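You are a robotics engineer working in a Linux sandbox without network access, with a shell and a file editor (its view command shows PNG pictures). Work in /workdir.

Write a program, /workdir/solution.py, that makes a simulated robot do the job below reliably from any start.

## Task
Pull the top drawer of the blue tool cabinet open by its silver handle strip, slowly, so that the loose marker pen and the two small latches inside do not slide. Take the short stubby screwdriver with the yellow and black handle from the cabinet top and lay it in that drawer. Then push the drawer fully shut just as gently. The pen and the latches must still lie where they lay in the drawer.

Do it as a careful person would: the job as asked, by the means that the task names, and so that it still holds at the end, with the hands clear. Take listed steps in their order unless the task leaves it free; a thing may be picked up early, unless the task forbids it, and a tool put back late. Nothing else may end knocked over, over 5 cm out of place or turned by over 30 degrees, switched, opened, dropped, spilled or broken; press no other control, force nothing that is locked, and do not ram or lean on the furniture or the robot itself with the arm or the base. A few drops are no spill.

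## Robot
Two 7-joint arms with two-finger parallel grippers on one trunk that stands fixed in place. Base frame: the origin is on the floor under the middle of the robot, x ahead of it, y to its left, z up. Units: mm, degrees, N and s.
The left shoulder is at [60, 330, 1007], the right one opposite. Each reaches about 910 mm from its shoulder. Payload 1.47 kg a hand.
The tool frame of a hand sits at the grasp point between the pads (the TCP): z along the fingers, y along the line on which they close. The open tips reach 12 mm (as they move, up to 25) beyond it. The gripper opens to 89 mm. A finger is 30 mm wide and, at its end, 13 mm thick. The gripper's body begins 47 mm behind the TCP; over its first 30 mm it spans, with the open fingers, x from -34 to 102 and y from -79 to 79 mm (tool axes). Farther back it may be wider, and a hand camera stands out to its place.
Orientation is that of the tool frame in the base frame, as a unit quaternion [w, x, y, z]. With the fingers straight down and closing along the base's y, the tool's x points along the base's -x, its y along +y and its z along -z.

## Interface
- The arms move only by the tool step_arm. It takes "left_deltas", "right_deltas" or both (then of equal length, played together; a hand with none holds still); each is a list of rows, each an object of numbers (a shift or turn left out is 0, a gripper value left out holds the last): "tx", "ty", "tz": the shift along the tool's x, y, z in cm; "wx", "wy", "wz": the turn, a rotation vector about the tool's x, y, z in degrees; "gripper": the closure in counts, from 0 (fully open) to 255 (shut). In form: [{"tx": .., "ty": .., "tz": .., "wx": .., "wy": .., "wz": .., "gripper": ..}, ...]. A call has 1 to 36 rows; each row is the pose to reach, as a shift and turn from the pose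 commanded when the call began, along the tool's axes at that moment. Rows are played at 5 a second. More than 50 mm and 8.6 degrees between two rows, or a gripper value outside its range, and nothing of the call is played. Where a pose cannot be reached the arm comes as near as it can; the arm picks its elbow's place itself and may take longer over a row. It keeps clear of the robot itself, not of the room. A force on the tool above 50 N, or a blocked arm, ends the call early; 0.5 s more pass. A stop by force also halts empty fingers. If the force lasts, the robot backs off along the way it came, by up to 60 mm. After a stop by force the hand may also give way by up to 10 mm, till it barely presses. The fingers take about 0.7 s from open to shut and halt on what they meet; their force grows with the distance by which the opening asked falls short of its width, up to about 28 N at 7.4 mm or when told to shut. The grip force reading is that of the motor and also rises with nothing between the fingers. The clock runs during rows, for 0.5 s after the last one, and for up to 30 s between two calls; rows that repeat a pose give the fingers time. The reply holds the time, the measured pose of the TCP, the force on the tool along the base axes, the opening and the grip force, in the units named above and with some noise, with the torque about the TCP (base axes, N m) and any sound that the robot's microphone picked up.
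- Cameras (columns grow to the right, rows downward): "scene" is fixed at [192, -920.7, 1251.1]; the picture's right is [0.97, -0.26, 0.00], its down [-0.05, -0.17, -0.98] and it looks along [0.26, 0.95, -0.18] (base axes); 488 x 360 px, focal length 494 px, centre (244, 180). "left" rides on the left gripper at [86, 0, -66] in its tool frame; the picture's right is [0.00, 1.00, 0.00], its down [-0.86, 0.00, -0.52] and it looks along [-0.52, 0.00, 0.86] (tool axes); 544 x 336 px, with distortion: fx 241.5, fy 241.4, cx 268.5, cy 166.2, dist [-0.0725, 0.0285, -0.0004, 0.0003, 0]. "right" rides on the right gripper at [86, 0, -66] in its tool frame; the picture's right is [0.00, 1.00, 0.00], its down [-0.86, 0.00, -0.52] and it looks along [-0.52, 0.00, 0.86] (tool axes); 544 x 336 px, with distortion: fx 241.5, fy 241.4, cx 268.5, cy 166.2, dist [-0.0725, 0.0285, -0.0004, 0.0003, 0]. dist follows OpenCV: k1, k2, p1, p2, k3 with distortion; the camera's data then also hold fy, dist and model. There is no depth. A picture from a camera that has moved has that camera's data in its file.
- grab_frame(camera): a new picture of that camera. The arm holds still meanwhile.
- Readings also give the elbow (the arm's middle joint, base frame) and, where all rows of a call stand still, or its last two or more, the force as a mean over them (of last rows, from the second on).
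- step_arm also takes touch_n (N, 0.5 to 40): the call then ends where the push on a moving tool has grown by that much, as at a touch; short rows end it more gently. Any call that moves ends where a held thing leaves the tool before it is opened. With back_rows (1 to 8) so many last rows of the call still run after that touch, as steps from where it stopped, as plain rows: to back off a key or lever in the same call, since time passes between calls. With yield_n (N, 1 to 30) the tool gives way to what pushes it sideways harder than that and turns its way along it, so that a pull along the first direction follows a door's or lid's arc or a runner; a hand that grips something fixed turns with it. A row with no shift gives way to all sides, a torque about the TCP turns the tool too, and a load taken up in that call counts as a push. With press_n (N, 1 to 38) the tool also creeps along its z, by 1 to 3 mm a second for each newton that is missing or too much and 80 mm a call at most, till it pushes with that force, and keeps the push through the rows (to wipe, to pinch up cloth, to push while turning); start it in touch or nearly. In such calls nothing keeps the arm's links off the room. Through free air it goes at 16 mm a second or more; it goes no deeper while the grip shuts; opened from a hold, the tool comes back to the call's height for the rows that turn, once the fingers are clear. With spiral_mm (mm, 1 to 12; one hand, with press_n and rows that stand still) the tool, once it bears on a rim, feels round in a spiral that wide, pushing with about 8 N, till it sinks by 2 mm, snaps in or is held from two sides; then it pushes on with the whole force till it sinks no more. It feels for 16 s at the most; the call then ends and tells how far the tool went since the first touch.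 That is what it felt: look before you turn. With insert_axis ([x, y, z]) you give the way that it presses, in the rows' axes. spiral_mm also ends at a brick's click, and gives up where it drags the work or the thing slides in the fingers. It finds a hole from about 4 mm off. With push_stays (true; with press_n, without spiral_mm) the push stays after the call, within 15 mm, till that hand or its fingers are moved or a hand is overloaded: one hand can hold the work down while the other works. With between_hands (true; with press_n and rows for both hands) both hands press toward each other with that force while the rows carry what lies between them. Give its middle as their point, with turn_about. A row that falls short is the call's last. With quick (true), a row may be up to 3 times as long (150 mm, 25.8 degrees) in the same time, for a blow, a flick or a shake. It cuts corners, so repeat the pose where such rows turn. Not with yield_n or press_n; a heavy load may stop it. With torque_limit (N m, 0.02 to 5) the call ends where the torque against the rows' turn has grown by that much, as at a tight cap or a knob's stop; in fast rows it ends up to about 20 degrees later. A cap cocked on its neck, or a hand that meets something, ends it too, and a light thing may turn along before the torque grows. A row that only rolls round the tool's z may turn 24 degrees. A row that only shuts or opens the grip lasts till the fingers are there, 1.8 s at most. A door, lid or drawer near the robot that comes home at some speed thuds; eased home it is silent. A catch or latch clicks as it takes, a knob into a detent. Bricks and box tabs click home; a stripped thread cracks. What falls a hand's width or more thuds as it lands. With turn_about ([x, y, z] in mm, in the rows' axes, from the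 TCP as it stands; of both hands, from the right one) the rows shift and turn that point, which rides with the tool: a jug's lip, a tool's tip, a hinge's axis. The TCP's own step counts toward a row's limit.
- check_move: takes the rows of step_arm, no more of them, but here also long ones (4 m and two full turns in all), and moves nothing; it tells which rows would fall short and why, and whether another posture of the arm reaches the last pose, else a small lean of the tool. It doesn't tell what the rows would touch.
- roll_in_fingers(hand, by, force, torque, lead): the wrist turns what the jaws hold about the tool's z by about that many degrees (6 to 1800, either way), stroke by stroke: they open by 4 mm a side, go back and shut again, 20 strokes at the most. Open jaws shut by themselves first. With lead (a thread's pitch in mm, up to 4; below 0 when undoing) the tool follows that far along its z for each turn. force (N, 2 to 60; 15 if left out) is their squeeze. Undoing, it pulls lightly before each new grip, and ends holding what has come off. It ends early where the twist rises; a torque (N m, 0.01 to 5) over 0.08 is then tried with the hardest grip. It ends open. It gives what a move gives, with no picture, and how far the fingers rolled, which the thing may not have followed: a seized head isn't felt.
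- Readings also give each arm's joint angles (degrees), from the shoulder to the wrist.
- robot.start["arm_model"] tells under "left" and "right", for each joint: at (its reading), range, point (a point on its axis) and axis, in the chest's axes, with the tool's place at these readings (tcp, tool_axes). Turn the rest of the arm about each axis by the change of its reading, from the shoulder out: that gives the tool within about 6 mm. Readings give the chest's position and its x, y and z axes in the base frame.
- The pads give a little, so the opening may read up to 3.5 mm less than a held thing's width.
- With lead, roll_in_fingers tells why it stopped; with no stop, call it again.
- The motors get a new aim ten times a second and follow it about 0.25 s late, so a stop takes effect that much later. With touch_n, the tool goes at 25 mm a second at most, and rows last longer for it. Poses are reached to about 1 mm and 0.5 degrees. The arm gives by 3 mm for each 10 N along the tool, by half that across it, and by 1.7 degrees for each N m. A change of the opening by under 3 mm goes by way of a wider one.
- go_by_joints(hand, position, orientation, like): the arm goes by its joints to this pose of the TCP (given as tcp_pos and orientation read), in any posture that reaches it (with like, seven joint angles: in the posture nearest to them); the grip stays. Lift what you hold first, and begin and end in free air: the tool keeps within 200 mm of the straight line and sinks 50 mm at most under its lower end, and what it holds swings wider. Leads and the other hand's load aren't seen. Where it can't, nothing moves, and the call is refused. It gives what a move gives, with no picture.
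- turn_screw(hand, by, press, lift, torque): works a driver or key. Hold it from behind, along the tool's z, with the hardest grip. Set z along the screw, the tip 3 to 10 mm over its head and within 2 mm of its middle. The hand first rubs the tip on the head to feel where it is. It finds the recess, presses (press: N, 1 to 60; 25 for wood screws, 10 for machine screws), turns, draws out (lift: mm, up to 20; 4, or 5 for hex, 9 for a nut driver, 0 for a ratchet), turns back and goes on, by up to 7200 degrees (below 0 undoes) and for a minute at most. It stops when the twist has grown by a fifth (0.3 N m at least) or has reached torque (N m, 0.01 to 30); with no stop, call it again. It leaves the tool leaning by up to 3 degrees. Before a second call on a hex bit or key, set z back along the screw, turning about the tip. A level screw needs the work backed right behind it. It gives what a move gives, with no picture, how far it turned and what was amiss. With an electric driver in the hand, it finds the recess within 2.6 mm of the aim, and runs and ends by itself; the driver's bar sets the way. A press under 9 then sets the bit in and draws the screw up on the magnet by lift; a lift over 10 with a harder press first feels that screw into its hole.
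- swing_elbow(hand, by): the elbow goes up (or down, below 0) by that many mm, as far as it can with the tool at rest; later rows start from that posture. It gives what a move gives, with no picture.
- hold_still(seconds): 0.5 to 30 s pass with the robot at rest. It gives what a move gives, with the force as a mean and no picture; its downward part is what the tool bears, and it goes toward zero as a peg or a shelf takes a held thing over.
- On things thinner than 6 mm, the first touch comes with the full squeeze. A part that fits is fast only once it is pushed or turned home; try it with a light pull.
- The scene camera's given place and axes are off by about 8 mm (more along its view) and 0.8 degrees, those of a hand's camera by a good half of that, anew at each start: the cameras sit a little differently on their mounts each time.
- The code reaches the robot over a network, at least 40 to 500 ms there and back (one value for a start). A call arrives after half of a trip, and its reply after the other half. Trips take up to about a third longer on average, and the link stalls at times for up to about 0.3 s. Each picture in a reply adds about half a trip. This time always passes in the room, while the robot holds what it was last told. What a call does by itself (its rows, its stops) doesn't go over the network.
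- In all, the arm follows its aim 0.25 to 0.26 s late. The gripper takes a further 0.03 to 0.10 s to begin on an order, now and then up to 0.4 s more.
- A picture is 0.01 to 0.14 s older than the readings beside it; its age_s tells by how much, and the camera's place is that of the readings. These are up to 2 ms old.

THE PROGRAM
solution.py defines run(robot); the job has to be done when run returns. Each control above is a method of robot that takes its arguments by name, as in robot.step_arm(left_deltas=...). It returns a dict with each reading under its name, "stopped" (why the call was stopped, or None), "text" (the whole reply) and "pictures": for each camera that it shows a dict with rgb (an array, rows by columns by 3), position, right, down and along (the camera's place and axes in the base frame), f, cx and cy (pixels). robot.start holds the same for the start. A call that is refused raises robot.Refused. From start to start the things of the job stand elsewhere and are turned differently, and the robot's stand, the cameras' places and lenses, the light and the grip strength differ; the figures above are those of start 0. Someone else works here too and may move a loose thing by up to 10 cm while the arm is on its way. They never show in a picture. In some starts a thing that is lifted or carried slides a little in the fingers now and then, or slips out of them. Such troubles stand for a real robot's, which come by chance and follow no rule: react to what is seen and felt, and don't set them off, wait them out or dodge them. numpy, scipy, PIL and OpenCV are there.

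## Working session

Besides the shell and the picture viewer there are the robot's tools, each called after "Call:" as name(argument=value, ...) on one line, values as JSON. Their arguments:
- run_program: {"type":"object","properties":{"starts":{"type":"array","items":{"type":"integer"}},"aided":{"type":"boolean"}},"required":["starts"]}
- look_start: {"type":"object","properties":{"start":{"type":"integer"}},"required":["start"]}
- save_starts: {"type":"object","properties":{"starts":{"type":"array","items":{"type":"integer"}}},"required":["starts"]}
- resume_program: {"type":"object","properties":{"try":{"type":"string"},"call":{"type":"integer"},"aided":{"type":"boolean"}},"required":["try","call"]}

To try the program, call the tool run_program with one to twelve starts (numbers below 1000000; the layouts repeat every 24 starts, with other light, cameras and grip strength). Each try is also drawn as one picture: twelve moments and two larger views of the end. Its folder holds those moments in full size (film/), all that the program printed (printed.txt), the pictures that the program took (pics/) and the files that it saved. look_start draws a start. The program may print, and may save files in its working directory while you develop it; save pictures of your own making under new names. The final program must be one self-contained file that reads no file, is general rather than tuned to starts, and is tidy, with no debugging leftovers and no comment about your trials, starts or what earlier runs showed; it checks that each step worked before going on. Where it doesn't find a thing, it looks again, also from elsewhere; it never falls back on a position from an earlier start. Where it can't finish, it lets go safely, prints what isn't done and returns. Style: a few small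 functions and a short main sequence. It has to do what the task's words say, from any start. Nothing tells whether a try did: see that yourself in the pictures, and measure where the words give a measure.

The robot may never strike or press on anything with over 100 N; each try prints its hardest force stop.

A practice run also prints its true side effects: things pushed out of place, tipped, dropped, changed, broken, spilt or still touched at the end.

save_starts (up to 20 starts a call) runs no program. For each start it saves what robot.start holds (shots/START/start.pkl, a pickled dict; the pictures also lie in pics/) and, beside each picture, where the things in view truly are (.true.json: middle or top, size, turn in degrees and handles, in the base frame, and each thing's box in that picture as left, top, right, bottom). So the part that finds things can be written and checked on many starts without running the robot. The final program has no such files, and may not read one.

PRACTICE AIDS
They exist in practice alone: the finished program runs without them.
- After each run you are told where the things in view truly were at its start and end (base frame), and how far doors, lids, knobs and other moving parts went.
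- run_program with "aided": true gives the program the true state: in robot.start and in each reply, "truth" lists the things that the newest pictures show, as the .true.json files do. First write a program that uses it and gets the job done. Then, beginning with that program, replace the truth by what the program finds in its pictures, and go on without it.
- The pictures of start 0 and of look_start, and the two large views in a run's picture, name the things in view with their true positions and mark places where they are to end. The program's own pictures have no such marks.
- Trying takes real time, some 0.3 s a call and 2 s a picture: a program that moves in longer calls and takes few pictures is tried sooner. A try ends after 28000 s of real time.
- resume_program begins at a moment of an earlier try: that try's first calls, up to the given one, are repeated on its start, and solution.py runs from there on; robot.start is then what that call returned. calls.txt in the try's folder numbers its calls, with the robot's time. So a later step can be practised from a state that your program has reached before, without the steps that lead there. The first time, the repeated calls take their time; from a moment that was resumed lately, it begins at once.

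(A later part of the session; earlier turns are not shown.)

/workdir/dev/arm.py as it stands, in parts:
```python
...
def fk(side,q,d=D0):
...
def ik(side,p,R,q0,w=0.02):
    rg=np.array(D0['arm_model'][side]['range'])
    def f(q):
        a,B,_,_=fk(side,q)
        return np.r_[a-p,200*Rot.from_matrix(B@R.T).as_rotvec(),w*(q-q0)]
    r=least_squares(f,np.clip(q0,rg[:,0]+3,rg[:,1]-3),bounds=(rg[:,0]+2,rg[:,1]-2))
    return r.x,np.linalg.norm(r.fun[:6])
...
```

```bash
cd /workdir/dev; cat > p1.py <<'EOF'
from arm import *
np.set_printoptions(precision=0,suppress=True,linewidth=170)
def grip_R(yaw,tilt,flip):
    z=np.array([np.cos(np.radians(yaw))*np.cos(np.radians(tilt)),np.sin(np.radians(yaw))*np.cos(np.radians(tilt)),-np.sin(np.radians(tilt))])
    x=np.cross([0,0,1],z); x/=np.linalg.norm(x); x*=flip
    return np.array([x,np.cross(z,x),z]).T
if __name__=='__main__':
  q00=np.array([44.8,-11.7,-7.5,91.6,-1.5,100.0,-142.8])
  rng=np.random.default_rng(0)
  for yaw,y in ((0,-100),(30,0),(30,150),(45,150),(0,-250)):
    for flip in (1,-1):
        R=grip_R(yaw,0,flip); sols=[]
        print('--',yaw,y,flip)
        for k in range(12):
            q0=q00+rng.normal(0,50,7)*(k>0)
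            q,e=ik('right',np.array([483,y,912.]),R,q0)
            if e>1: continue
            qs=[q]; ok=True
            for x in np.arange(458,232,-25):
                q,e=ik('right',np.array([x,y,912.]),R,q); qs.append(q); ok&=e<1
            if ok: print(qs[0],fk('right',qs[0])[2][3],fk('right',qs[0])[2][4],'->',qs[-1],fk('right',qs[-1])[2][3],fk('right',qs[-1])[2][4])
EOF
python3 p1.py
```

```text
-- 0 -100 1
[ 75.  46. -21. 144.  58. -81. -75.] [ 142.  -99. 1176.] [ 236. -119.  838.] -> [ 96.  43.  11. 153. 105. -93. -73.] [  25.  -96. 1187.] [ -14. -122.  839.]
[ 80.  47. -26. 145.  59. -78. -73.] [ 124.  -90. 1171.] [ 236. -122.  839.] -> [102.  42.   6. 153. 107. -90. -75.] [   6. -100. 1189.] [ -14. -120.  839.]
[ -40. -114.  114.  137.  146.    3. -113.] [-109. -128.  868.] [236. -70. 842.] -> [  -9.  -73.  126.  144.  151.  -43. -123.] [-219. -244. 1065.] [-14. -58. 848.]
[-52. -90. 118. 155.  45. -31. -23.] [-85. -71. 984.] [ 236. -170.  883.] -> [ 40. -98. 122. 169.  35.  50.  -3.] [-188. -479.  937.] [ -14. -176.  908.]
[ 86.  50. -31. 145.  60. -74. -70.] [ 105.  -80. 1163.] [ 236. -126.  841.] -> [108.  42.   1. 152. 108. -86. -76.] [ -14. -107. 1189.] [ -14. -118.  838.]
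[-50.  94.  69. 158. 160. 110.   4.] [ 286. -520.  968.] [ 236. -176.  917.] -> [ 10. 103.  51. 163. 106. 176. -33.] [ 326. -242.  908.] [ -14. -163.  870.]
[106.  62. -48. 148.  62. -57. -57.] [  21.  -54. 1111.] [ 236. -141.  848.] -> [131.  45. -18. 151. 115. -72. -83.] [ -88. -137. 1179.] [ -14. -109.  837.]
[  92.   12.  -42.  153. -126.   73.   80.] [  91. -228. 1285.] [ 236. -113.  987.] -> [122.   2. -13. 163. -71.  94.  76.] [  37. -271. 1298.] [ -14. -118.  986.]
[ -43. -107.  108.  134.  173.    0. -148.] [-106. -105.  905.] [236. -35. 872.] -> [  -1.  -86.  115.  142.  173.  -39. -149.] [-233. -275. 1006.] [-14. -35. 873.]
[ 52.  43.  -0. 142.  52. -93. -86.] [ 207. -141. 1184.] [ 236. -105.  836.] -> [ 96.  43.  11. 153. 105. -93. -73.] [  25.  -96. 1187.] [ -14. -122.  839.]
-- 0 -100 -1
[  52.    9.   -2.  153. -128.   79. -104.] [ 121. -254. 1288.] [ 236. -118.  986.] -> [  82.    2.   27.  163.  -72.   96. -103.] [  45. -268. 1298.] [ -14. -118.  986.]
[ 100.   14.  -49.  152. -125.   71.  -98.] [  80. -219. 1283.] [ 236. -111.  987.] -> [ 131.    2.  -22.  163.  -71.   94. -104.] [  35. -272. 1298.] [ -14. -118.  986.]
[ -48.  -61.  100.  147. -118.   31.  -73.] [ -77. -103. 1141.] [236. -78. 985.] -> [  21.  -41.   95.  167.  -50.   60. -121.] [-143. -353. 1224.] [ -14. -139.  977.]
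[ -50.  -48.  102.  149. -118.   42.  -81.] [ -44. -124. 1195.] [236. -88. 987.] -> [  20.  -33.   95.  166.  -56.   66. -116.] [-113. -336. 1249.] [ -14. -133.  980.]
[  36.    9.   14.  154. -129.   80. -105.] [ 131. -263. 1288.] [ 236. -120.  985.] -> [  65.    3.   44.  163.  -72.   97. -103.] [  49. -266. 1298.] [ -14. -117.  986.]
[  58.    9.   -7.  153. -128.   78. -103.] [ 118. -251. 1288.] [ 236. -117.  986.] -> [  87.    2.   22.  163.  -72.   96. -104.] [  43. -269. 1298.] [ -14. -118.  986.]
[ 52.  43.  -0. 142.  52. -93.  94.] [ 207. -141. 1184.] [ 236. -106.  836.] -> [ 96.  43.  11. 153. 105. -93. 107.] [  25.  -96. 1187.] [ -14. -122.  839.]
[ -48.  -62.  100.  147. -118.   30.  -73.] [ -79. -102. 1139.] [236. -78. 985.] -> [  21.  -42.   95.  167.  -50.   60. -121.] [-144. -354. 1223.] [ -14. -139.  977.]
[  49.    9.    1.  153. -128.   79. -104.] [ 123. -256. 1288.] [ 236. -118.  986.] -> [  79.    2.   30.  163.  -72.   96. -103.] [  45. -268. 1298.] [ -14. -118.  986.]
[  27.   10.   23.  154. -130.   81. -106.] [ 136. -268. 1288.] [ 236. -121.  985.] -> [  57.    4.   52.  163.  -72.   97. -103.] [  53. -265. 1297.] [ -14. -117.  986.]
[  51.    9.   -0.  153. -128.   79. -104.] [ 122. -255. 1288.] [ 236. -118.  986.] -> [  80.    2.   29.  163.  -72.   96. -103.] [  45. -268. 1298.] [ -14. -118.  986.]
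[  47.    9.    3.  153. -129.   79. -104.] [ 124. -257. 1288.] [ 236. -119.  986.] -> [  76.    3.   33.  163.  -72.   96. -103.] [  46. -268. 1298.] [ -14. -118.  986.]
-- 30 0 1
[ 50.  44.  -5. 141.  16. -93. -85.] [ 220. -151. 1183.] [ 272. -129.  836.] -> [106.  43.  -6. 159.  72. -93. -69.] [  -1. -101. 1188.] [  33. -147.  841.]
[ 157.  -24. -118.  151. -173.   75.   67.] [ 208. -342. 1265.] [ 284. -149.  982.] -> [ 173.   -9.  -75.  170. -113.   93.   75.] [  98. -284. 1299.] [  29. -141.  985.]
[ 157.  -24. -118.  151. -173.   75.   67.] [ 207. -341. 1266.] [ 284. -149.  982.] -> [ 173.   -9.  -75.  170. -113.   93.   75.] [  98. -284. 1299.] [  29. -141.  985.]
[  67.   12.  -23.  150. -164.   70.   89.] [ 120. -239. 1284.] [ 270. -124.  988.] -> [  95.   -2.    4.  169. -110.   85.   78.] [  52. -289. 1302.] [  27. -138.  986.]
[ -78.  -20.  125.  149. -161.   67.   99.] [  77. -197. 1273.] [ 263. -113.  987.] -> [ -48.    3.  147.  169. -110.   87.   77.] [  61. -288. 1302.] [  28. -138.  986.]
[ 49.  44.  -5. 141.  16. -93. -85.] [ 220. -151. 1183.] [ 272. -128.  836.] -> [106.  43.  -6. 159.  72. -93. -69.] [  -1. -101. 1188.] [  33. -147.  841.]
[ -23.   24.   62.  151. -173.   75.   67.] [ 207. -341. 1266.] [ 284. -149.  982.] -> [  -0.   20.   96.  170. -118.  103.   71.] [ 157. -278. 1284.] [  32. -145.  984.]
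[-72. -84. 114. 147.  24. -71. -19.] [  15.  -36. 1016.] [ 305. -186.  887.] -> [-18. -63. 138. 162.  85. -50. -57.] [-193. -209. 1106.] [  40. -159.  848.]
[ -22.   23.   62.  151. -173.   75.   67.] [ 207. -341. 1266.] [ 284. -148.  982.] -> [  -0.   20.   96.  170. -118.  103.   71.] [ 154. -278. 1285.] [  32. -145.  984.]
-- 30 0 -1
[  48.   11.   -5.  150. -165.   71.  -94.] [ 134. -254. 1285.] [ 272. -128.  988.] -> [  76.   -2.   23.  169. -110.   85. -102.] [  48. -290. 1302.] [  27. -137.  986.]
[ 158.  -23. -118.  151. -173.   75. -112.] [ 206. -340. 1266.] [ 284. -149.  982.] -> [ 173.   -9.  -75.  170. -113.   93. -105.] [  99. -284. 1298.] [  29. -141.  985.]
[ -51.  -62.  105.  145. -155.   50.  -42.] [ -66.  -91. 1132.] [241. -75. 963.] -> [ 15. -69.  93. 166. -92.  21. -90.] [-219. -352. 1109.] [  19. -124.  988.]
[  56.   11.  -12.  150. -165.   71.  -93.] [ 129. -249. 1285.] [ 271. -127.  988.] -> [  84.   -2.   16.  169. -110.   85. -102.] [  50. -290. 1302.] [  27. -137.  986.]
[ -43.   58.   74.  151.  173.   75. -143.] [ 281. -469. 1150.] [ 300. -176.  957.] -> [  -9.   77.   67.  176.  173.  135. -159.] [ 354. -329. 1053.] [  55. -185.  939.]
[ -43.   58.   74.  151.  173.   75. -143.] [ 281. -469. 1150.] [ 300. -176.  957.] -> [  -9.   77.   67.  176.  173.  135. -159.] [ 354. -329. 1053.] [  55. -185.  939.]
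[  57.   11.  -13.  150. -165.   71.  -93.] [ 128. -247. 1285.] [ 271. -126.  988.] -> [  85.   -2.   15.  169. -110.   85. -102.] [  50. -290. 1302.] [  27. -137.  986.]
[   2.   14.   40.  150. -169.   73. -102.] [ 168. -293. 1282.] [ 277. -137.  986.] -> [  31.   -6.   69.  169. -108.   81. -101.] [  25. -294. 1300.] [  27. -136.  987.]
[ -43.   58.   74.  151.  173.   75. -144.] [ 281. -470. 1149.] [ 300. -176.  957.] -> [  -9.   77.   67.  176.  173.  135. -159.] [ 354. -329. 1053.] [  55. -185.  939.]
-- 30 150 1
[ 64.  51.  -4. 115.  32. -77. -95.] [ 178.  -97. 1150.] [266.  32. 836.] -> [ 88.  48.   9. 126.  63. -93. -99.] [  61.  -78. 1165.] [ 13.  37. 837.]
[103.  67. -50. 121.  39. -57. -58.] [  37.  -45. 1089.] [289.  -8. 848.] -> [135.  57. -37. 129.  82. -60. -86.] [-109. -118. 1130.] [ 22.  22. 836.]
[  44.   54.   20.  113.   25.  -84. -111.] [ 237. -132. 1141.] [256.  50. 841.] -> [ 88.  48.   9. 126.  63. -93. -99.] [  61.  -78. 1165.] [ 13.  37. 837.]
[-24. 116.  82. 128. 158.  74. -10.] [ 319. -388.  872.] [307. -38. 898.] -> [  2. 116.  71. 146. 144. 118. -13.] [ 314. -273.  863.] [ 56. -37. 895.]
[ -72.  -41.  127.  123. -142.   48.   99.] [  32. -111. 1206.] [263.  37. 987.] -> [ -38.  -25.  131.  140. -106.   65.   75.] [ -40. -202. 1257.] [ 29.  10. 985.]
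[  -8.   57.   67.  129. -172.   81.   38.] [ 322. -320. 1149.] [299. -25. 958.] -> [  17.   64.   75.  147. -155.  123.   37.] [ 303. -204. 1124.] [ 50. -26. 957.]
[ 58.  51.   3. 115.  31. -79. -99.] [ 195. -106. 1150.] [263.  37. 837.] -> [ 88.  48.   9. 126.  63. -93. -99.] [  61.  -78. 1165.] [ 13.  37. 837.]
[ 69.  51.  -9. 116.  34. -75. -91.] [ 163.  -90. 1150.] [268.  28. 836.] -> [ 89.  48.   8. 126.  64. -93. -99.] [  58.  -78. 1166.] [ 13.  37. 837.]
[  55.   51.    7.  114.   30.  -80. -102.] [ 205. -112. 1149.] [262.  40. 838.] -> [ 88.  48.   9. 126.  63. -93. -99.] [  61.  -78. 1165.] [ 13.  37. 837.]
-- 30 150 -1
[  56.   25.    1.  126. -150.   65. -104.] [ 155. -186. 1249.] [279.  10. 986.] -> [  76.   18.   19.  142. -116.   85. -112.] [  76. -194. 1271.] [ 33.   2. 983.]
[ -18.   85.   76.  130.  173.   82. -165.] [ 354. -373. 1022.] [306. -37. 931.] -> [   9.   92.   74.  148.  171.  128. -171.] [ 341. -235.  984.] [ 57. -38. 924.]
[  42.   26.   15.  127. -152.   68. -109.] [ 179. -202. 1248.] [281.   5. 984.] -> [  62.   20.   33.  142. -118.   90. -114.] [ 101. -192. 1268.] [ 35.   0. 982.]
[  61.   25.   -4.  126. -149.   64. -103.] [ 146. -180. 1249.] [278.  12. 986.] -> [  82.   17.   13.  141. -115.   84. -111.] [  68. -194. 1272.] [ 33.   3. 983.]
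[ -58. -106.   98.  129.   12.  -38. -173.] [-43. -65. 919.] [307. -39. 921.] -> [  -5. -100.  105.  148.   11.   -4. -173.] [-220. -253.  942.] [ 57. -39. 921.]
[   9.   37.   49.  128. -160.   76. -124.] [ 253. -258. 1221.] [290. -10. 975.] -> [  30.   37.   65.  144. -131.  107. -124.] [ 205. -191. 1227.] [ 40. -10. 975.]
[-130.  -25. -173.  126. -151.   66. -106.] [ 165. -193. 1249.] [280.   8. 985.] -> [-110.  -18. -155.  142. -117.   87. -113.] [  86. -193. 1270.] [ 34.   1. 982.]
[-130.  -25. -173.  126. -151.   66. -106.] [ 165. -193. 1249.] [280.   8. 985.] -> [-110.  -18. -155.  142. -117.   87. -113.] [  86. -193. 1270.] [ 34.   1. 982.]
[ -18.   85.   76.  130.  173.   82. -165.] [ 354. -373. 1022.] [306. -37. 931.] -> [   9.   92.   74.  148.  171.  128. -171.] [ 341. -235.  985.] [ 57. -38. 924.]
[  47.   26.   11.  127. -151.   67. -107.] [ 171. -197. 1249.] [281.   7. 985.] -> [  66.   19.   29.  142. -118.   88. -113.] [  93. -193. 1269.] [ 34.   1. 982.]
[  63.   25.   -6.  126. -149.   64. -102.] [ 143. -178. 1249.] [277.  13. 986.] -> [  83.   17.   12.  141. -115.   84. -111.] [  65. -194. 1272.] [ 33.   3. 983.]
-- 45 150 1
[ 43.  50.  10. 120.   4. -80. -98.] [ 243. -149. 1157.] [301. -17. 837.] -> [ 87.  44.   3. 138.  44. -93. -90.] [  70.  -89. 1181.] [ 59. -25. 836.]
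[-17.  56.  67. 129. 173.  62.  44.] [ 317. -357. 1154.] [347. -63. 964.] -> [ -5.  80.  73. 155. 173. 105.  16.] [ 355. -304. 1041.] [110. -76. 933.]
[-80. -77. 118. 124.  17. -70. -33.] [  54.  -36. 1050.] [354. -70. 871.] -> [-35. -66. 129. 146.  53. -57. -52.] [-148. -137. 1097.] [ 92. -58. 852.]
[  34.   52.   20.  120.    2.  -81. -106.] [ 266. -169. 1150.] [293.  -9. 839.] -> [ 87.  44.   3. 138.  44. -93. -90.] [  70.  -89. 1181.] [ 59. -25. 836.]
[ 130.  109.  -83.  122. -165.   38. -173.] [-77. -86. 904.] [255.  29. 903.] -> [ 173.  104.  -78.  132. -168.    6. -173.] [-213. -245.  924.] [  5.  30. 903.]
[  35.   51.   19.  120.    2.  -80. -105.] [ 263. -167. 1151.] [294. -10. 839.] -> [ 87.  44.   3. 138.  44. -93. -90.] [  70.  -89. 1181.] [ 59. -25. 836.]
[ 46.  49.   6. 120.   5. -80. -96.] [ 235. -143. 1158.] [303. -19. 836.] -> [ 87.  44.   3. 138.  44. -93. -90.] [  70.  -89. 1181.] [ 59. -25. 836.]
[ 130.  109.  -83.  122. -165.   38. -173.] [-77. -86. 904.] [255.  29. 903.] -> [ 173.  104.  -78.  132. -168.    6. -173.] [-213. -245.  924.] [  5.  30. 903.]
[ 50.  49.   2. 120.   6. -80. -92.] [ 224. -134. 1159.] [306. -22. 836.] -> [ 87.  44.   3. 138.  44. -93. -90.] [  70.  -89. 1181.] [ 59. -25. 836.]
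[  25.   55.   31.  120.   -1.  -81. -115.] [ 289. -192. 1138.] [286.  -2. 843.] -> [ 87.  44.   3. 138.  44. -93. -90.] [  70.  -89. 1181.] [ 59. -25. 836.]
-- 45 150 -1
[  60.   24.  -10.  129. -173.   62.  -89.] [ 151. -191. 1254.] [308. -24. 988.] -> [  80.   11.    8.  150. -136.   77. -104.] [  72. -222. 1284.] [ 72. -38. 986.]
[  69.   25.  -18.  128. -172.   61.  -86.] [ 136. -179. 1252.] [305. -21. 988.] -> [  89.   11.   -1.  150. -135.   76. -103.] [  63. -222. 1284.] [ 71. -37. 986.]
[ -29.   95.   79.  127.  165.   54. -173.] [ 340. -425.  970.] [362. -78. 921.] -> [  -8.   91.   72.  154.  164.  102. -173.] [ 357. -321.  985.] [112. -78. 921.]
[  60.   24.   -9.  129. -173.   62.  -90.] [ 151. -191. 1254.] [308. -24. 988.] -> [  79.   11.    8.  150. -136.   77. -104.] [  73. -223. 1284.] [ 72. -38. 986.]
[  92.   31.  -41.  128. -169.   60.  -75.] [  89. -143. 1237.] [295. -11. 985.] -> [ 117.   13.  -29.  149. -133.   72. -100.] [  32. -220. 1282.] [ 67. -34. 987.]
[ -17.   56.   66.  129.  173.   62. -136.] [ 317. -357. 1155.] [347. -64. 964.] -> [  -5.   80.   73.  155.  173.  105. -164.] [ 355. -304. 1041.] [110. -76. 933.]
[  60.   24.  -10.  129. -173.   62.  -89.] [ 151. -191. 1254.] [308. -24. 988.] -> [  80.   11.    8.  150. -136.   77. -104.] [  72. -222. 1284.] [ 72. -38. 986.]
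[ -69. -114.   93.  127.   14.  -60. -166.] [ 13. -62. 886.] [361. -77. 930.] -> [ -11. -104.  107.  155.   12.  -32. -169.] [-206. -228.  920.] [111. -77. 926.]
[ -24.   74.   74.  128.  169.   59. -153.] [ 342. -399. 1073.] [357. -73. 946.] -> [  -5.   80.   73.  155.  173.  105. -164.] [ 355. -304. 1041.] [110. -76. 933.]
[ -17.   56.   67.  129.  173.   62. -136.] [ 317. -357. 1154.] [348. -64. 964.] -> [  -5.   80.   73.  155.  173.  105. -164.] [ 355. -304. 1041.] [110. -76. 933.]
[  60.   24.  -10.  129. -173.   62.  -89.] [ 151. -191. 1254.] [308. -24. 988.] -> [  80.   11.    8.  150. -136.   77. -104.] [  72. -222. 1284.] [ 72. -38. 986.]
-- 0 -250 1
[  98.  -30.  -90.  171. -173.   85.   60.] [ 132. -466. 1262.] [ 236. -288.  978.] -> [  45. -106.  119.  171. -141.  -54.  166.] [-167. -491.  901.] [ -14. -176.  931.]
[  98.  -30.  -90.  171. -173.   85.   60.] [ 132. -466. 1262.] [ 236. -288.  978.] -> [  45. -106.  119.  171. -141.  -54.  166.] [-167. -491.  901.] [ -14. -176.  931.]
-- 0 -250 -1
[  36.   -3.  -14.  170. -157.   78.  -96.] [  94. -321. 1303.] [ 236. -258.  988.] -> [  45. -106.  119.  171. -141.  -54.  -14.] [-167. -491.  901.] [ -14. -176.  931.]
[  33.   -3.  -11.  170. -157.   78.  -96.] [  94. -320. 1303.] [ 236. -258.  988.] -> [  45. -106.  119.  171. -141.  -54.  -14.] [-167. -491.  901.] [ -14. -176.  931.]
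[  59.   -4.  -37.  170. -158.   78.  -97.] [  97. -330. 1302.] [ 236. -260.  987.] -> [  45. -106.  119.  171. -141.  -54.  -14.] [-167. -491.  901.] [ -14. -176.  931.]
[  21.   -3.    2.  170. -157.   78.  -95.] [  92. -316. 1303.] [ 236. -257.  988.] -> [  45. -106.  119.  171. -141.  -54.  -14.] [-167. -491.  901.] [ -14. -176.  931.]
[  61.   -4.  -40.  170. -158.   79.  -98.] [  98. -331. 1302.] [ 236. -260.  987.] -> [  45. -106.  119.  171. -141.  -54.  -14.] [-167. -491.  901.] [ -14. -176.  931.]
[  70.   -5.  -50.  170. -159.   79.  -99.] [ 100. -337. 1302.] [ 236. -261.  987.] -> [  45. -106.  119.  171. -141.  -54.  -14.] [-167. -491.  901.] [ -14. -176.  931.]
[  36.   -3.  -14.  170. -157.   78.  -96.] [  94. -321. 1303.] [ 236. -258.  988.] -> [  45. -106.  119.  171. -141.  -54.  -14.] [-167. -491.  901.] [ -14. -176.  931.]
[  24.   -3.   -2.  170. -157.   78.  -95.] [  93. -317. 1303.] [ 236. -257.  988.] -> [  45. -106.  119.  171. -141.  -54.  -14.] [-167. -491.  901.] [ -14. -176.  931.]
```

```bash
cd /workdir; cat > dev/base.py <<'EOF'
import numpy as np, cv2, pickle
from scipy.spatial.transform import Rotation as Rot
np.set_printoptions(precision=1,suppress=True,linewidth=170)
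UP=np.array([0,0,1.])
class Rig:
    def __init__(s,robot): s.robot=robot; s.now=robot.start
    def pose(s,h):
        w,x,y,z=s.now[h+'_orientation']
        return np.array(s.now[h+'_tcp_pos'],float),Rot.from_quat([x,y,z,w]).as_matrix()
    def rows(s,h,p,R=None,step=45,turn=8,grip=None):
        p0,R0=s.pose(h); R=R0 if R is None else R
        d=R0.T@(np.asarray(p)-p0); w=Rot.from_matrix(R0.T@R).as_rotvec(degrees=True)
        n=int(max(1,np.ceil(np.linalg.norm(d)/step),np.ceil(np.linalg.norm(w)/turn)))
        out=[]
        for i in range(1,n+1):
            r=dict(zip(('tx','ty','tz','wx','wy','wz'),map(float,np.r_[d/10,w]*i/n)))
            if grip is not None: r['gripper']=grip
            out.append(r)
        return out
    def log(s,h,tag):
        n=s.now
        print(tag,'t',n['time'],h,n[h+'_tcp_pos'],n[h+'_orientation'],'F',n[h+'_ft_force'],'M',n[h+'_moment'],'w',n[h+'_gripper_width'],n[h+'_grip_force'],'q',n[h+'_joint angles'],'stop',n['stopped'])
    def step(s,h,rows,tag='',**k):
        s.now=s.robot.step_arm(**{h+'_deltas':rows},**k); s.log(h,tag); return s.now
    def move(s,h,p,R=None,step=45,turn=8,grip=None,tag='move',**k):
        return s.step(h,s.rows(h,p,R,step,turn,grip),tag,**k)
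    def joints(s,h,p,R,like=None):
        x,y,z,w=Rot.from_matrix(R).as_quat()
        k={} if like is None else dict(like=[float(a) for a in like])
        s.now=s.robot.go_by_joints(hand=h,position=[float(a) for a in p],orientation=[float(w),float(x),float(y),float(z)],**k); s.log(h,'joints')
def level_R(yaw,tilt,flip):
    a,t=np.radians([yaw,tilt])
    z=np.array([np.cos(a)*np.cos(t),np.sin(a)*np.cos(t),-np.sin(t)])
    x=np.cross(UP,z); x*=flip/np.linalg.norm(x)
    return np.array([x,np.cross(z,x),z]).T
def down_R(yaw):
    return Rot.from_euler('z',yaw,degrees=True).as_matrix()@np.diag([-1.,1,-1])
def truth(r,name):
    for t in r['truth']:
        if t['name']==name: return t
EOF
cat > dev/e1.py <<'EOF'
def run(robot):
    g=Rig(robot)
    dr=truth(robot.start,'top tool cabinet drawer'); H=np.array(dr['handles'][0]); print(dr)
    g.move('left',[330,400,1250],down_R(0))
    print(g.now['text']); print(g.now['pictures'].keys(), g.now.keys())
    for p in ([H[0]+60,-270,1080],[H[0]-20,-270,1080],[H[0]-60,-270,1000]):
        g.move('right',p,down_R(0))
    g.move('right',[H[0]-120,-50,1050],down_R(0))
    R=level_R(0,0,-1)
    g.joints('right',H+[-110,30,0],R,[52,20,0,135,-130,75,-104]); print(g.now['text'])
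    robot.grab_frame(camera='right'); robot.grab_frame(camera='scene')
    g.move('right',H+[-50,30,0],R,grip=255)
    g.move('right',H+[10,30,0],R,step=2,touch_n=3,tag='touch'); print(g.now['text'])
    g.move('right',H+[-50,30,0],R)
    g.move('right',H+[-50,30,35],R)
    g.move('right',H+[40,30,35],R,step=3,touch_n=3,tag='touch face'); print(g.now['text'])
    g.move('right',H+[-10,30,35],R)
    g.move('right',H+[-10,30,5],R,step=1.5,touch_n=3,tag='touch top'); print(g.now['text'])
    g.move('right',H+[-10,30,35],R)
    g.move('right',H+[-50,30,35],R)
    g.move('right',H+[-50,30,-35],R)
    g.move('right',H+[40,30,-35],R,step=3,touch_n=3,tag='touch face below'); print(g.now['text'])
    g.move('right',H+[-5,30,-35],R)
    g.move('right',H+[-5,30,-5],R,step=1.5,touch_n=3,tag='touch under'); print(g.now['text'])
    g.move('right',H+[-5,30,-35],R)
    g.move('right',H+[-50,30,-35],R)
    g.move('right',H+[-50,30,0],R,grip=80)
EOF
cat dev/base.py dev/e1.py > solution.py
```

```text
(no output)
```

Call:
run_program(starts=[4], aided=true)

```text
start 4: the program ran to its end; ended at 45 s after 24 calls; force stops 0; side effects: none; picture: runs/003_start4/film.png
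truly, at the start (base frame, mm): top tool cabinet drawer middle [696.0, 0.0, 872.0], slid to 0.0 (shut 0.0, open 375.0); stubby screwdriver middle [626.0, 105.0, 976.0], turned 31.0 degrees; hex key middle [708.0, -60.0, 962.0], turned -84.0 degrees
truly, at the end (base frame, mm): top tool cabinet drawer middle [696.0, 0.0, 872.0], slid to -0.0 (shut 0.0, open 375.0); stubby screwdriver middle [626.0, 105.0, 976.0], turned 31.0 degrees; hex key middle [708.0, -60.0, 962.0], turned -84.0 degrees; second tool cabinet drawer middle [696.0, 0.0, 779.0], slid to 0.0 (shut 0.0, open 375.0); third tool cabinet drawer middle [696.0, 0.0, 685.0], slid to 0.0 (shut 0.0, open 375.0); flat screwdriver middle [839.0, 37.0, 975.0], turned -86.0 degrees; fourth tool cabinet drawer middle [696.0, 0.0, 592.0], slid to 0.0 (shut 0.0, open 375.0); pipe wrench middle [821.0, 247.0, 975.0], turned 0.0 degrees
truly, parts that move: top tool cabinet drawer slides from 0 (shut) to 375 (open) mm: 0 at the start, 0 to 0 on the way, -0 at the end; second tool cabinet drawer slides from 0 (shut) to 375 (open) mm: 0 at the start, 0 to 0 on the way, 0 at the end; third tool cabinet drawer slides from 0 (shut) to 375 (open) mm: 0 at the start, 0 to 0 on the way, 0 at the end; fourth tool cabinet drawer slides from 0 (shut) to 375 (open) mm: 0 at the start, 0 to 0 on the way, 0 at the end
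02, 0.02]
right_gripper_width: 0.4
right_grip_force: 18.4
right_joint angles: [46.6, 32.0, 8.9, 125.0, -125.1, 80.4, -111.7]
right_elbow: [189.2, -180.8, 1229.2]
right joints allow a turn about the tool's z of: [330.0, -60.0]
chest position: [-0.1, 0.1, 1007.0]
chest axes: [[1.0, 0.0, 0.0], [0.0, 1.0, 0.0], [0.0, 0.0, 1.0]]
stopped in row 22 (right hand): the force on the tool changed by as much as was asked; the commanded pose now lies on the row's line, as far along as the tool got
move t 39.0 right [527.6, 29.6, 877.4] [-0.498, 0.503, -0.501, 0.499] F [-0.5, 0.4, 0.8] M [-0.02, -0.02, 0.03] w 0.4 18.4 q [47.2, 30.5, 9.6, 126.8, -123.7, 80.5, -112.1] stop None
touch under t 41.8 right [527.6, 29.7, 889.6] [-0.497, 0.502, -0.502, 0.499] F [-0.1, -0.6, -1.2] M [-0.02, 0.03, -0.02] w 0.4 18.2 q [47.1, 28.6, 9.8, 127.2, -123.1, 79.7, -113.1] stop stopped in row 10 (right hand): the force on the tool changed by as much as was asked; the commanded pose now lies on the row's line, as far along as the tool got
time: 41.8
left_tcp_pos: [330.0, 399.5, 1249.9]
left_orientation: [0.0, 0.0, 1.0, 0.0]
left_ft_force: [-0.4, -0.2, 0.0]
left_moment: [-0.03, 0.04, -0.01]
left_gripper_width: 88.7
left_grip_force: 0.0
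left_joint angles: [54.0, -38.1, -32.3, 91.9, -22.3, 119.7, -164.0]
left_elbow: [-1.4, 463.0, 1267.1]
right_tcp_pos: [527.6, 29.7, 889.6]
right_orientation: [-0.497, 0.502, -0.502, 0.499]
right_ft_force: [-0.1, -0.6, -1.2]
right_moment: [-0.02, 0.03, -0.02]
right_gripper_width: 0.4
right_grip_force: 18.2
right_joint angles: [47.1, 28.6, 9.8, 127.2, -123.1, 79.7, -113.1]
right_elbow: [178.6, -187.2, 1239.5]
right joints allow a turn about the tool's z of: [330.0, -60.0]
chest position: [-0.1, 0.1, 1007.0]
chest axes: [[1.0, 0.0, 0.0], [0.0, 1.0, 0.0], [0.0, 0.0, 1.0]]
stopped in row 10 (right hand): the force on the tool changed by as much as was asked; the commanded pose now lies on the row's line, as far along as the tool got
move t 42.9 right [528.0, 30.3, 877.3] [0.502, -0.497, 0.499, -0.501] F [0.4, 0.1, 0.5] M [0.01, -0.01, 0.01] w 0.4 18.0 q [47.6, 31.1, 9.5, 126.5, -123.7, 81.5, -111.4] stop None
move t 44.1 right [483.1, 29.9, 877.6] [-0.497, 0.501, -0.5, 0.502] F [0.5, -0.8, -1.2] M [0.01, 0.01, 0.03] w 0.4 18.4 q [50.6, 28.4, 12.1, 131.4, -118.7, 84.9, -111.3] stop None
move t 45.0 right [483.3, 30.0, 912.6] [0.503, -0.498, 0.502, -0.498] F [0.1, -0.6, 0.6] M [-0.03, 0.05, -0.02] w 61.4 0.0 q [49.9, 22.3, 12.4, 133.1, -118.0, 82.1, -113.8] stop None
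```

```bash
cd /workdir/runs/003_start4; ls . pics film; grep -E "^(move|touch|joints|dict|stopped|\{)" printed.txt; cat calls.txt | head -40
```

```text
.:
calls.txt
film
film.png
pics
printed.txt
solution.py

film:
00_0s.png
01_7s.png
02_13s.png
03_13s.png
04_13s.png
05_19s.png
06_26s.png
07_32s.png
08_38s.png
09_38s.png
10_44s.png
11_45s.png

pics:
000_left.json
000_left.png
000_right.json
000_right.png
000_scene.json
000_scene.png
009_right.json
009_right.png
010_scene.json
010_scene.png
{'name': 'top tool cabinet drawer', 'centre': [696.0, 0.0, 872.0], 'handles': [[533.0, 0.0, 912.0]], 'moves': 'slides', 'axis': [-1.0, 0.0, 0.0], 'now': 0.0, 'shut_open': [0.0, 375.0]}
move t 1.7 left [329.4, 400.3, 1250.1] [0.0, 0.001, 1.0, -0.002] F [0.4, -0.4, -0.2] M [0.05, 0.03, 0.0] w 88.7 0.1 q [54.0, -38.3, -32.4, 91.9, -22.2, 119.7, -164.1] stop None
dict_keys([]) dict_keys(['stopped', 'text', 'time', 'left_tcp_pos', 'left_orientation', 'left_ft_force', 'left_moment', 'left_gripper_width', 'left_grip_force', 'left_joint angles', 'left_elbow', 'right_tcp_pos', 'right_orientation', 'right_ft_force', 'right_moment', 'right_gripper_width', 'right_grip_force', 'right_joint angles', 'right_elbow', "left joints allow a turn about the tool's z of", 'chest position', 'chest axes', 'truth', 'pictures'])
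move t 4.6 right [591.8, -267.8, 1080.5] [0.0, 0.0, 1.0, 0.0] F [0.4, 0.4, 0.3] M [-0.02, 0.02, -0.01] w 88.9 0.1 q [19.7, 12.1, -15.2, 83.7, 3.2, 84.5, -175.5] stop None
move t 6.5 right [515.2, -271.7, 1077.1] [0.0, 0.001, 1.0, 0.0] F [0.0, 0.4, -0.3] M [0.02, -0.04, 0.01] w 88.9 0.1 q [21.6, -4.0, -13.7, 103.2, -1.0, 80.7, -171.9] stop None
move t 7.7 right [472.6, -269.1, 1001.9] [0.001, 0.0, 1.0, 0.0] F [0.0, -0.6, 0.4] M [0.0, 0.02, 0.03] w 88.9 0.1 q [21.8, -11.6, -12.4, 123.2, -2.7, 68.0, -169.4] stop None
move t 9.6 right [412.8, -51.4, 1050.7] [0.0, 0.001, 1.0, -0.001] F [-0.1, 0.2, 0.1] M [0.0, -0.04, -0.01] w 88.9 0.1 q [33.3, -5.8, 4.8, 109.5, 0.4, 76.3, -141.9] stop None
joints t 12.7 right [423.4, 29.7, 911.2] [0.5, -0.499, 0.501, -0.5] F [0.4, -0.1, -0.1] M [-0.01, 0.02, 0.0] w 88.9 0.0 q [53.4, 20.0, 17.7, 138.1, -110.6, 87.6, -113.3] stop None
move t 15.3 right [481.7, 30.3, 913.1] [-0.5, 0.502, -0.498, 0.5] F [1.2, -0.3, -0.1] M [0.02, -0.01, -0.03] w 0.4 18.2 q [49.1, 22.2, 13.4, 133.4, -118.2, 82.3, -114.6] stop None
touch t 18.9 right [506.7, 30.3, 911.8] [-0.5, 0.502, -0.498, 0.5] F [-0.6, 0.5, 0.5] M [-0.05, -0.04, -0.01] w 0.4 17.0 q [47.5, 23.9, 11.8, 130.7, -120.9, 80.3, -114.8] stop stopped in row 14 (right hand): the force on the tool changed by as much as was asked; the commanded pose now lies on the row's line, as far along as the tool got
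stopped in row 14 (right hand): the force on the tool changed by as much as was asked; the commanded pose now lies on the row's line, as far along as the tool got
move t 20.0 right [483.3, 30.0, 911.7] [-0.5, 0.497, -0.501, 0.501] F [-0.2, 0.4, -0.2] M [-0.02, 0.01, -0.01] w 0.4 17.5 q [49.3, 22.8, 13.3, 132.9, -117.8, 82.9, -114.1] stop None
move t 21.1 right [483.1, 29.5, 947.2] [-0.501, 0.502, -0.5, 0.497] F [0.4, 0.4, 0.7] M [-0.03, 0.01, 0.0] w 0.4 18.1 q [48.3, 16.4, 13.6, 134.4, -117.1, 78.9, -117.9] stop None
touch face t 26.1 right [540.7, 30.2, 947.9] [0.499, -0.499, 0.502, -0.5] F [-1.9, -0.4, 0.6] M [-0.02, 0.0, 0.01] w 0.4 18.1 q [44.8, 20.8, 10.2, 127.3, -122.4, 74.5, -118.8] stop stopped in row 21 (right hand): the force on the tool changed by as much as was asked; the commanded pose now lies on the row's line, as far along as the tool got
stopped in row 21 (right hand): the force on the tool changed by as much as was asked; the commanded pose now lies on the row's line, as far along as the tool got
move t 27.0 right [523.6, 29.1, 947.3] [0.502, -0.499, 0.498, -0.501] F [0.0, 0.0, 0.1] M [-0.01, 0.04, -0.04] w 0.4 17.8 q [45.8, 19.5, 10.9, 129.8, -121.6, 76.2, -118.2] stop None
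touch top t 29.1 right [523.2, 30.7, 940.7] [0.502, -0.5, 0.497, -0.501] F [-0.8, -0.6, 0.4] M [-0.02, 0.0, 0.01] w 0.4 18.5 q [46.1, 20.6, 11.0, 129.5, -121.7, 76.9, -117.6] stop stopped in row 7 (right hand): the force on the tool changed by as much as was asked; the commanded pose now lies on the row's line, as far along as the tool got
stopped in row 7 (right hand): the force on the tool changed by as much as was asked; the commanded pose now lies on the row's line, as far along as the tool got
move t 30.0 right [522.9, 29.6, 947.4] [0.499, -0.498, 0.503, -0.5] F [0.2, -0.1, 0.8] M [0.0, 0.02, -0.01] w 0.4 18.2 q [45.9, 19.4, 11.1, 129.5, -120.7, 76.0, -118.5] stop None
move t 31.7 right [484.3, 30.1, 947.0] [-0.497, 0.503, -0.5, 0.499] F [-0.5, 0.0, -0.5] M [-0.05, 0.02, -0.02] w 0.4 17.8 q [48.4, 16.5, 13.4, 134.1, -116.9, 78.7, -118.5] stop None
move t 32.9 right [482.3, 30.0, 877.3] [0.503, -0.499, 0.498, -0.5] F [0.0, 0.2, 0.0] M [0.02, 0.01, -0.01] w 0.4 18.0 q [50.1, 28.6, 12.6, 131.6, -119.3, 85.7, -110.6] stop None
touch face below t 37.9 right [540.8, 30.0, 876.1] [0.502, -0.499, 0.498, -0.501] F [0.1, 0.5, 0.6] M [0.02, -0.02, 0.02] w 0.4 18.4 q [46.6, 32.0, 8.9, 125.0, -125.1, 80.4, -111.7] stop stopped in row 22 (right hand): the force on the tool changed by as much as was asked; the commanded pose now lies on the row's line, as far along as the tool got
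stopped in row 22 (right hand): the force on the tool changed by as much as was asked; the commanded pose now lies on the row's line, as far along as the tool got
move t 39.0 right [527.6, 29.6, 877.4] [-0.498, 0.503, -0.501, 0.499] F [-0.5, 0.4, 0.8] M [-0.02, -0.02, 0.03] w 0.4 18.4 q [47.2, 30.5, 9.6, 126.8, -123.7, 80.5, -112.1] stop None
touch under t 41.8 right [527.6, 29.7, 889.6] [-0.497, 0.502, -0.502, 0.499] F [-0.1, -0.6, -1.2] M [-0.02, 0.03, -0.02] w 0.4 18.2 q [47.1, 28.6, 9.8, 127.2, -123.1, 79.7, -113.1] stop stopped in row 10 (right hand): the force on the tool changed by as much as was asked; the commanded pose now lies on the row's line, as far along as the tool got
stopped in row 10 (right hand): the force on the tool changed by as much as was asked; the commanded pose now lies on the row's line, as far along as the tool got
move t 42.9 right [528.0, 30.3, 877.3] [0.502, -0.497, 0.499, -0.501] F [0.4, 0.1, 0.5] M [0.01, -0.01, 0.01] w 0.4 18.0 q [47.6, 31.1, 9.5, 126.5, -123.7, 81.5, -111.4] stop None
move t 44.1 right [483.1, 29.9, 877.6] [-0.497, 0.501, -0.5, 0.502] F [0.5, -0.8, -1.2] M [0.01, 0.01, 0.03] w 0.4 18.4 q [50.6, 28.4, 12.1, 131.4, -118.7, 84.9, -111.3] stop None
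move t 45.0 right [483.3, 30.0, 912.6] [0.503, -0.498, 0.502, -0.498] F [0.1, -0.6, 0.6] M [-0.03, 0.05, -0.02] w 61.4 0.0 q [49.9, 22.3, 12.4, 133.1, -118.0, 82.1, -113.8] stop None
1 1.7 s step_arm
2 4.6 s step_arm
3 6.5 s step_arm
4 7.7 s step_arm
5 9.6 s step_arm
6 12.7 s go_by_joints
7 12.9 s grab_frame
8 13.3 s grab_frame
9 15.3 s step_arm
10 18.9 s step_arm
11 20.0 s step_arm
12 21.1 s step_arm
13 26.1 s step_arm
14 27.0 s step_arm
15 29.1 s step_arm
16 30.0 s step_arm
17 31.7 s step_arm
18 32.9 s step_arm
19 37.9 s step_arm
20 39.0 s step_arm
21 41.8 s step_arm
22 42.9 s step_arm
23 44.1 s step_arm
24 45.0 s step_arm
```

View /workdir/runs/003_start4/film.png

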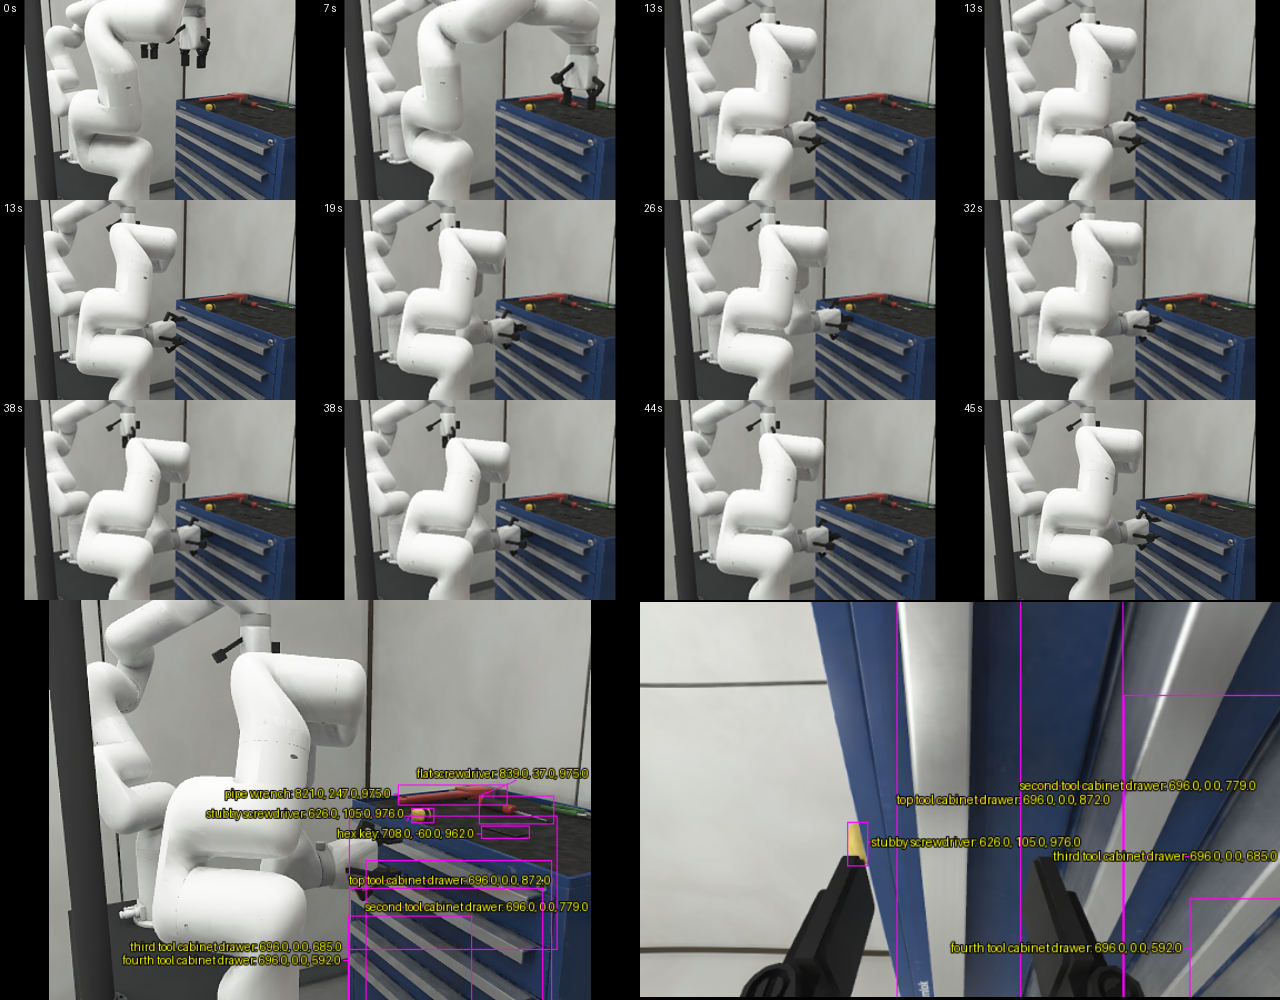

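```bash
cd /workdir; cat > dev/e2.py <<'EOF'
def run(robot):
    g=Rig(robot)
    H=np.array([533.,0,912])
    R=level_R(0,0,-1)
    g.move('right',H+[-3,30,2.5],R,step=8,grip=100)
    robot.grab_frame(camera='right')
    g.step('right',[dict(gripper=150),dict(gripper=170),dict(gripper=200),dict(gripper=255),dict(gripper=255),dict(gripper=255)],'shut')
    robot.grab_frame(camera='right')
    for k in range(6):
        g.step('right',[dict(tz=-0.1*a) for a in (0.5,1,1.5,2,2,2,2)],'pull')
    g.move('left',[400,200,1250],down_R(0))
    for k in range(3):
        n=30
        g.step('right',[dict(tz=-8*(0.5-0.5*np.cos(np.pi*i/n))) for i in range(1,n+1)]+[dict(tz=-8)]*2,'pull')
        r=robot.grab_frame(camera='left'); print(r['truth'])
    robot.grab_frame(camera='scene')
    g.move('left',[450,150,1150],down_R(0))
    r=robot.grab_frame(camera='left'); print(r['truth'])
    g.move('left',[500,50,1150],down_R(-90))
    r=robot.grab_frame(camera='left'); print(r['truth'])
EOF
cat dev/base.py dev/e2.py > solution.py
```

```text
(no output)
```

Call:
resume_program(try="003_start4", call=24, aided=true)

```text
start 4: the program ran to its end; ended at 92 s after 22 calls; force stops 0; side effects: tool cabinet drawer6 is still touched; picture: runs/004_start4/film.png
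truly, at the start (base frame, mm): top tool cabinet drawer middle [696.0, 0.0, 872.0], slid to 0.0 (shut 0.0, open 375.0); stubby screwdriver middle [626.0, 105.0, 976.0], turned 31.0 degrees; hex key middle [708.0, -60.0, 962.0], turned -84.0 degrees
truly, at the end (base frame, mm): top tool cabinet drawer middle [447.0, 0.0, 872.0], slid to 249.3 (shut 0.0, open 375.0); stubby screwdriver middle [626.0, 105.0, 976.0], turned 31.0 degrees; top tool cabinet drawer inside top [537.0, 0.0, 852.0], turned -90.0 degrees; latch middle [449.0, -130.0, 859.0], turned -7.0 degrees; latch middle [598.0, -232.0, 859.0], turned 148.0 degrees; marker pen middle [393.0, 43.0, 861.0], turned -60.0 degrees; hex key middle [708.0, -60.0, 962.0], turned -84.0 degrees; flat screwdriver middle [839.0, 37.0, 975.0], turned -86.0 degrees; second tool cabinet drawer middle [696.0, 0.0, 779.0], slid to 0.0 (shut 0.0, open 375.0); pipe wrench middle [821.0, 247.0, 975.0], turned 0.0 degrees
truly, parts that move: top tool cabinet drawer slides from 0 (shut) to 375 (open) mm: 0 at the start, 0 to 249.3 on the way, 249.3 at the end; second tool cabinet drawer slides from 0 (shut) to 375 (open) mm: 0 at the start, 0 to 0 on the way, 0 at the end; third tool cabinet drawer slides from 0 (shut) to 375 (open) mm: 0 at the start, 0 to 0 on the way, 0 at the end; fourth tool cabinet drawer slides from 0 (shut) to 375 (open) mm: 0 at the start, 0 to 0 on the way, 0 at the end
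t_top_z': [852.0, 866.0]}, {'name': 'marker pen', 'centre': [393.0, 43.0, 861.0], 'size': [135.0, 20.0, 18.0], 'yaw': -60.0, 'tilt': 0, 'foot_top_z': [852.0, 870.0]}, {'name': 'hex key', 'centre': [708.0, -60.0, 962.0], 'size': [95.0, 36.0, 5.0], 'yaw': -84.0, 'tilt': 0, 'foot_top_z': [960.0, 965.0], 'handles': [[692.0, -52.0, 962.0]]}, {'name': 'second tool cabinet drawer', 'centre': [696.0, 0.0, 779.0], 'handles': [[533.0, 0.0, 819.0]], 'moves': 'slides', 'axis': [-1.0, 0.0, 0.0], 'now': 0.0, 'shut_open': [0.0, 375.0]}, {'name': 'flat screwdriver', 'centre': [839.0, 37.0, 975.0], 'size': [214.0, 34.0, 31.0], 'yaw': -86.0, 'tilt': 0, 'foot_top_z': [960.0, 991.0], 'handles': [[835.0, 97.0, 975.0]]}]
move t 92.0 left [487.9, 71.4, 1149.3] [0.003, 0.566, 0.824, -0.001] F [0.1, -0.7, -0.3] M [0.03, 0.0, 0.0] w 88.7 0.0 q [174.7, -75.2, -38.6, 71.9, -89.5, 142.6, -175.1] stop None
[{'name': 'top tool cabinet drawer', 'centre': [447.0, 0.0, 872.0], 'handles': [[284.0, 0.0, 912.0]], 'moves': 'slides', 'axis': [-1.0, 0.0, 0.0], 'now': 249.3, 'shut_open': [0.0, 375.0]}, {'name': 'stubby screwdriver', 'centre': [626.0, 105.0, 976.0], 'size': [95.0, 36.0, 33.0], 'yaw': 31.0, 'tilt': 0, 'foot_top_z': [960.0, 993.0], 'handles': [[604.0, 91.0, 976.0]]}, {'name': 'top tool cabinet drawer inside', 'top': [537.0, 0.0, 852.0], 'size': [600.0, 402.0], 'yaw': -90.0}, {'name': 'latch', 'centre': [449.0, -130.0, 859.0], 'size': [52.0, 40.0, 14.0], 'yaw': -7.0, 'tilt': 0, 'foot_top_z': [852.0, 866.0]}, {'name': 'latch', 'centre': [598.0, -232.0, 859.0], 'size': [52.0, 40.0, 14.0], 'yaw': 148.0, 'tilt': 0, 'foot_top_z': [852.0, 866.0]}, {'name': 'marker pen', 'centre': [393.0, 43.0, 861.0], 'size': [135.0, 20.0, 18.0], 'yaw': -60.0, 'tilt': 0, 'foot_top_z': [852.0, 870.0]}, {'name': 'hex key',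 'centre': [708.0, -60.0, 962.0], 'size': [95.0, 36.0, 5.0], 'yaw': -84.0, 'tilt': 0, 'foot_top_z': [960.0, 965.0], 'handles': [[692.0, -52.0, 962.0]]}, {'name': 'flat screwdriver', 'centre': [839.0, 37.0, 975.0], 'size': [214.0, 34.0, 31.0], 'yaw': -86.0, 'tilt': 0, 'foot_top_z': [960.0, 991.0], 'handles': [[835.0, 97.0, 975.0]]}, {'name': 'second tool cabinet drawer', 'centre': [696.0, 0.0, 779.0], 'handles': [[533.0, 0.0, 819.0]], 'moves': 'slides', 'axis': [-1.0, 0.0, 0.0], 'now': 0.0, 'shut_open': [0.0, 375.0]}, {'name': 'pipe wrench', 'centre': [821.0, 247.0, 975.0], 'size': [338.0, 79.0, 30.0], 'yaw': 0.0, 'tilt': 0, 'foot_top_z': [960.0, 990.0], 'handles': [[760.0, 246.0, 975.0]]}]
```

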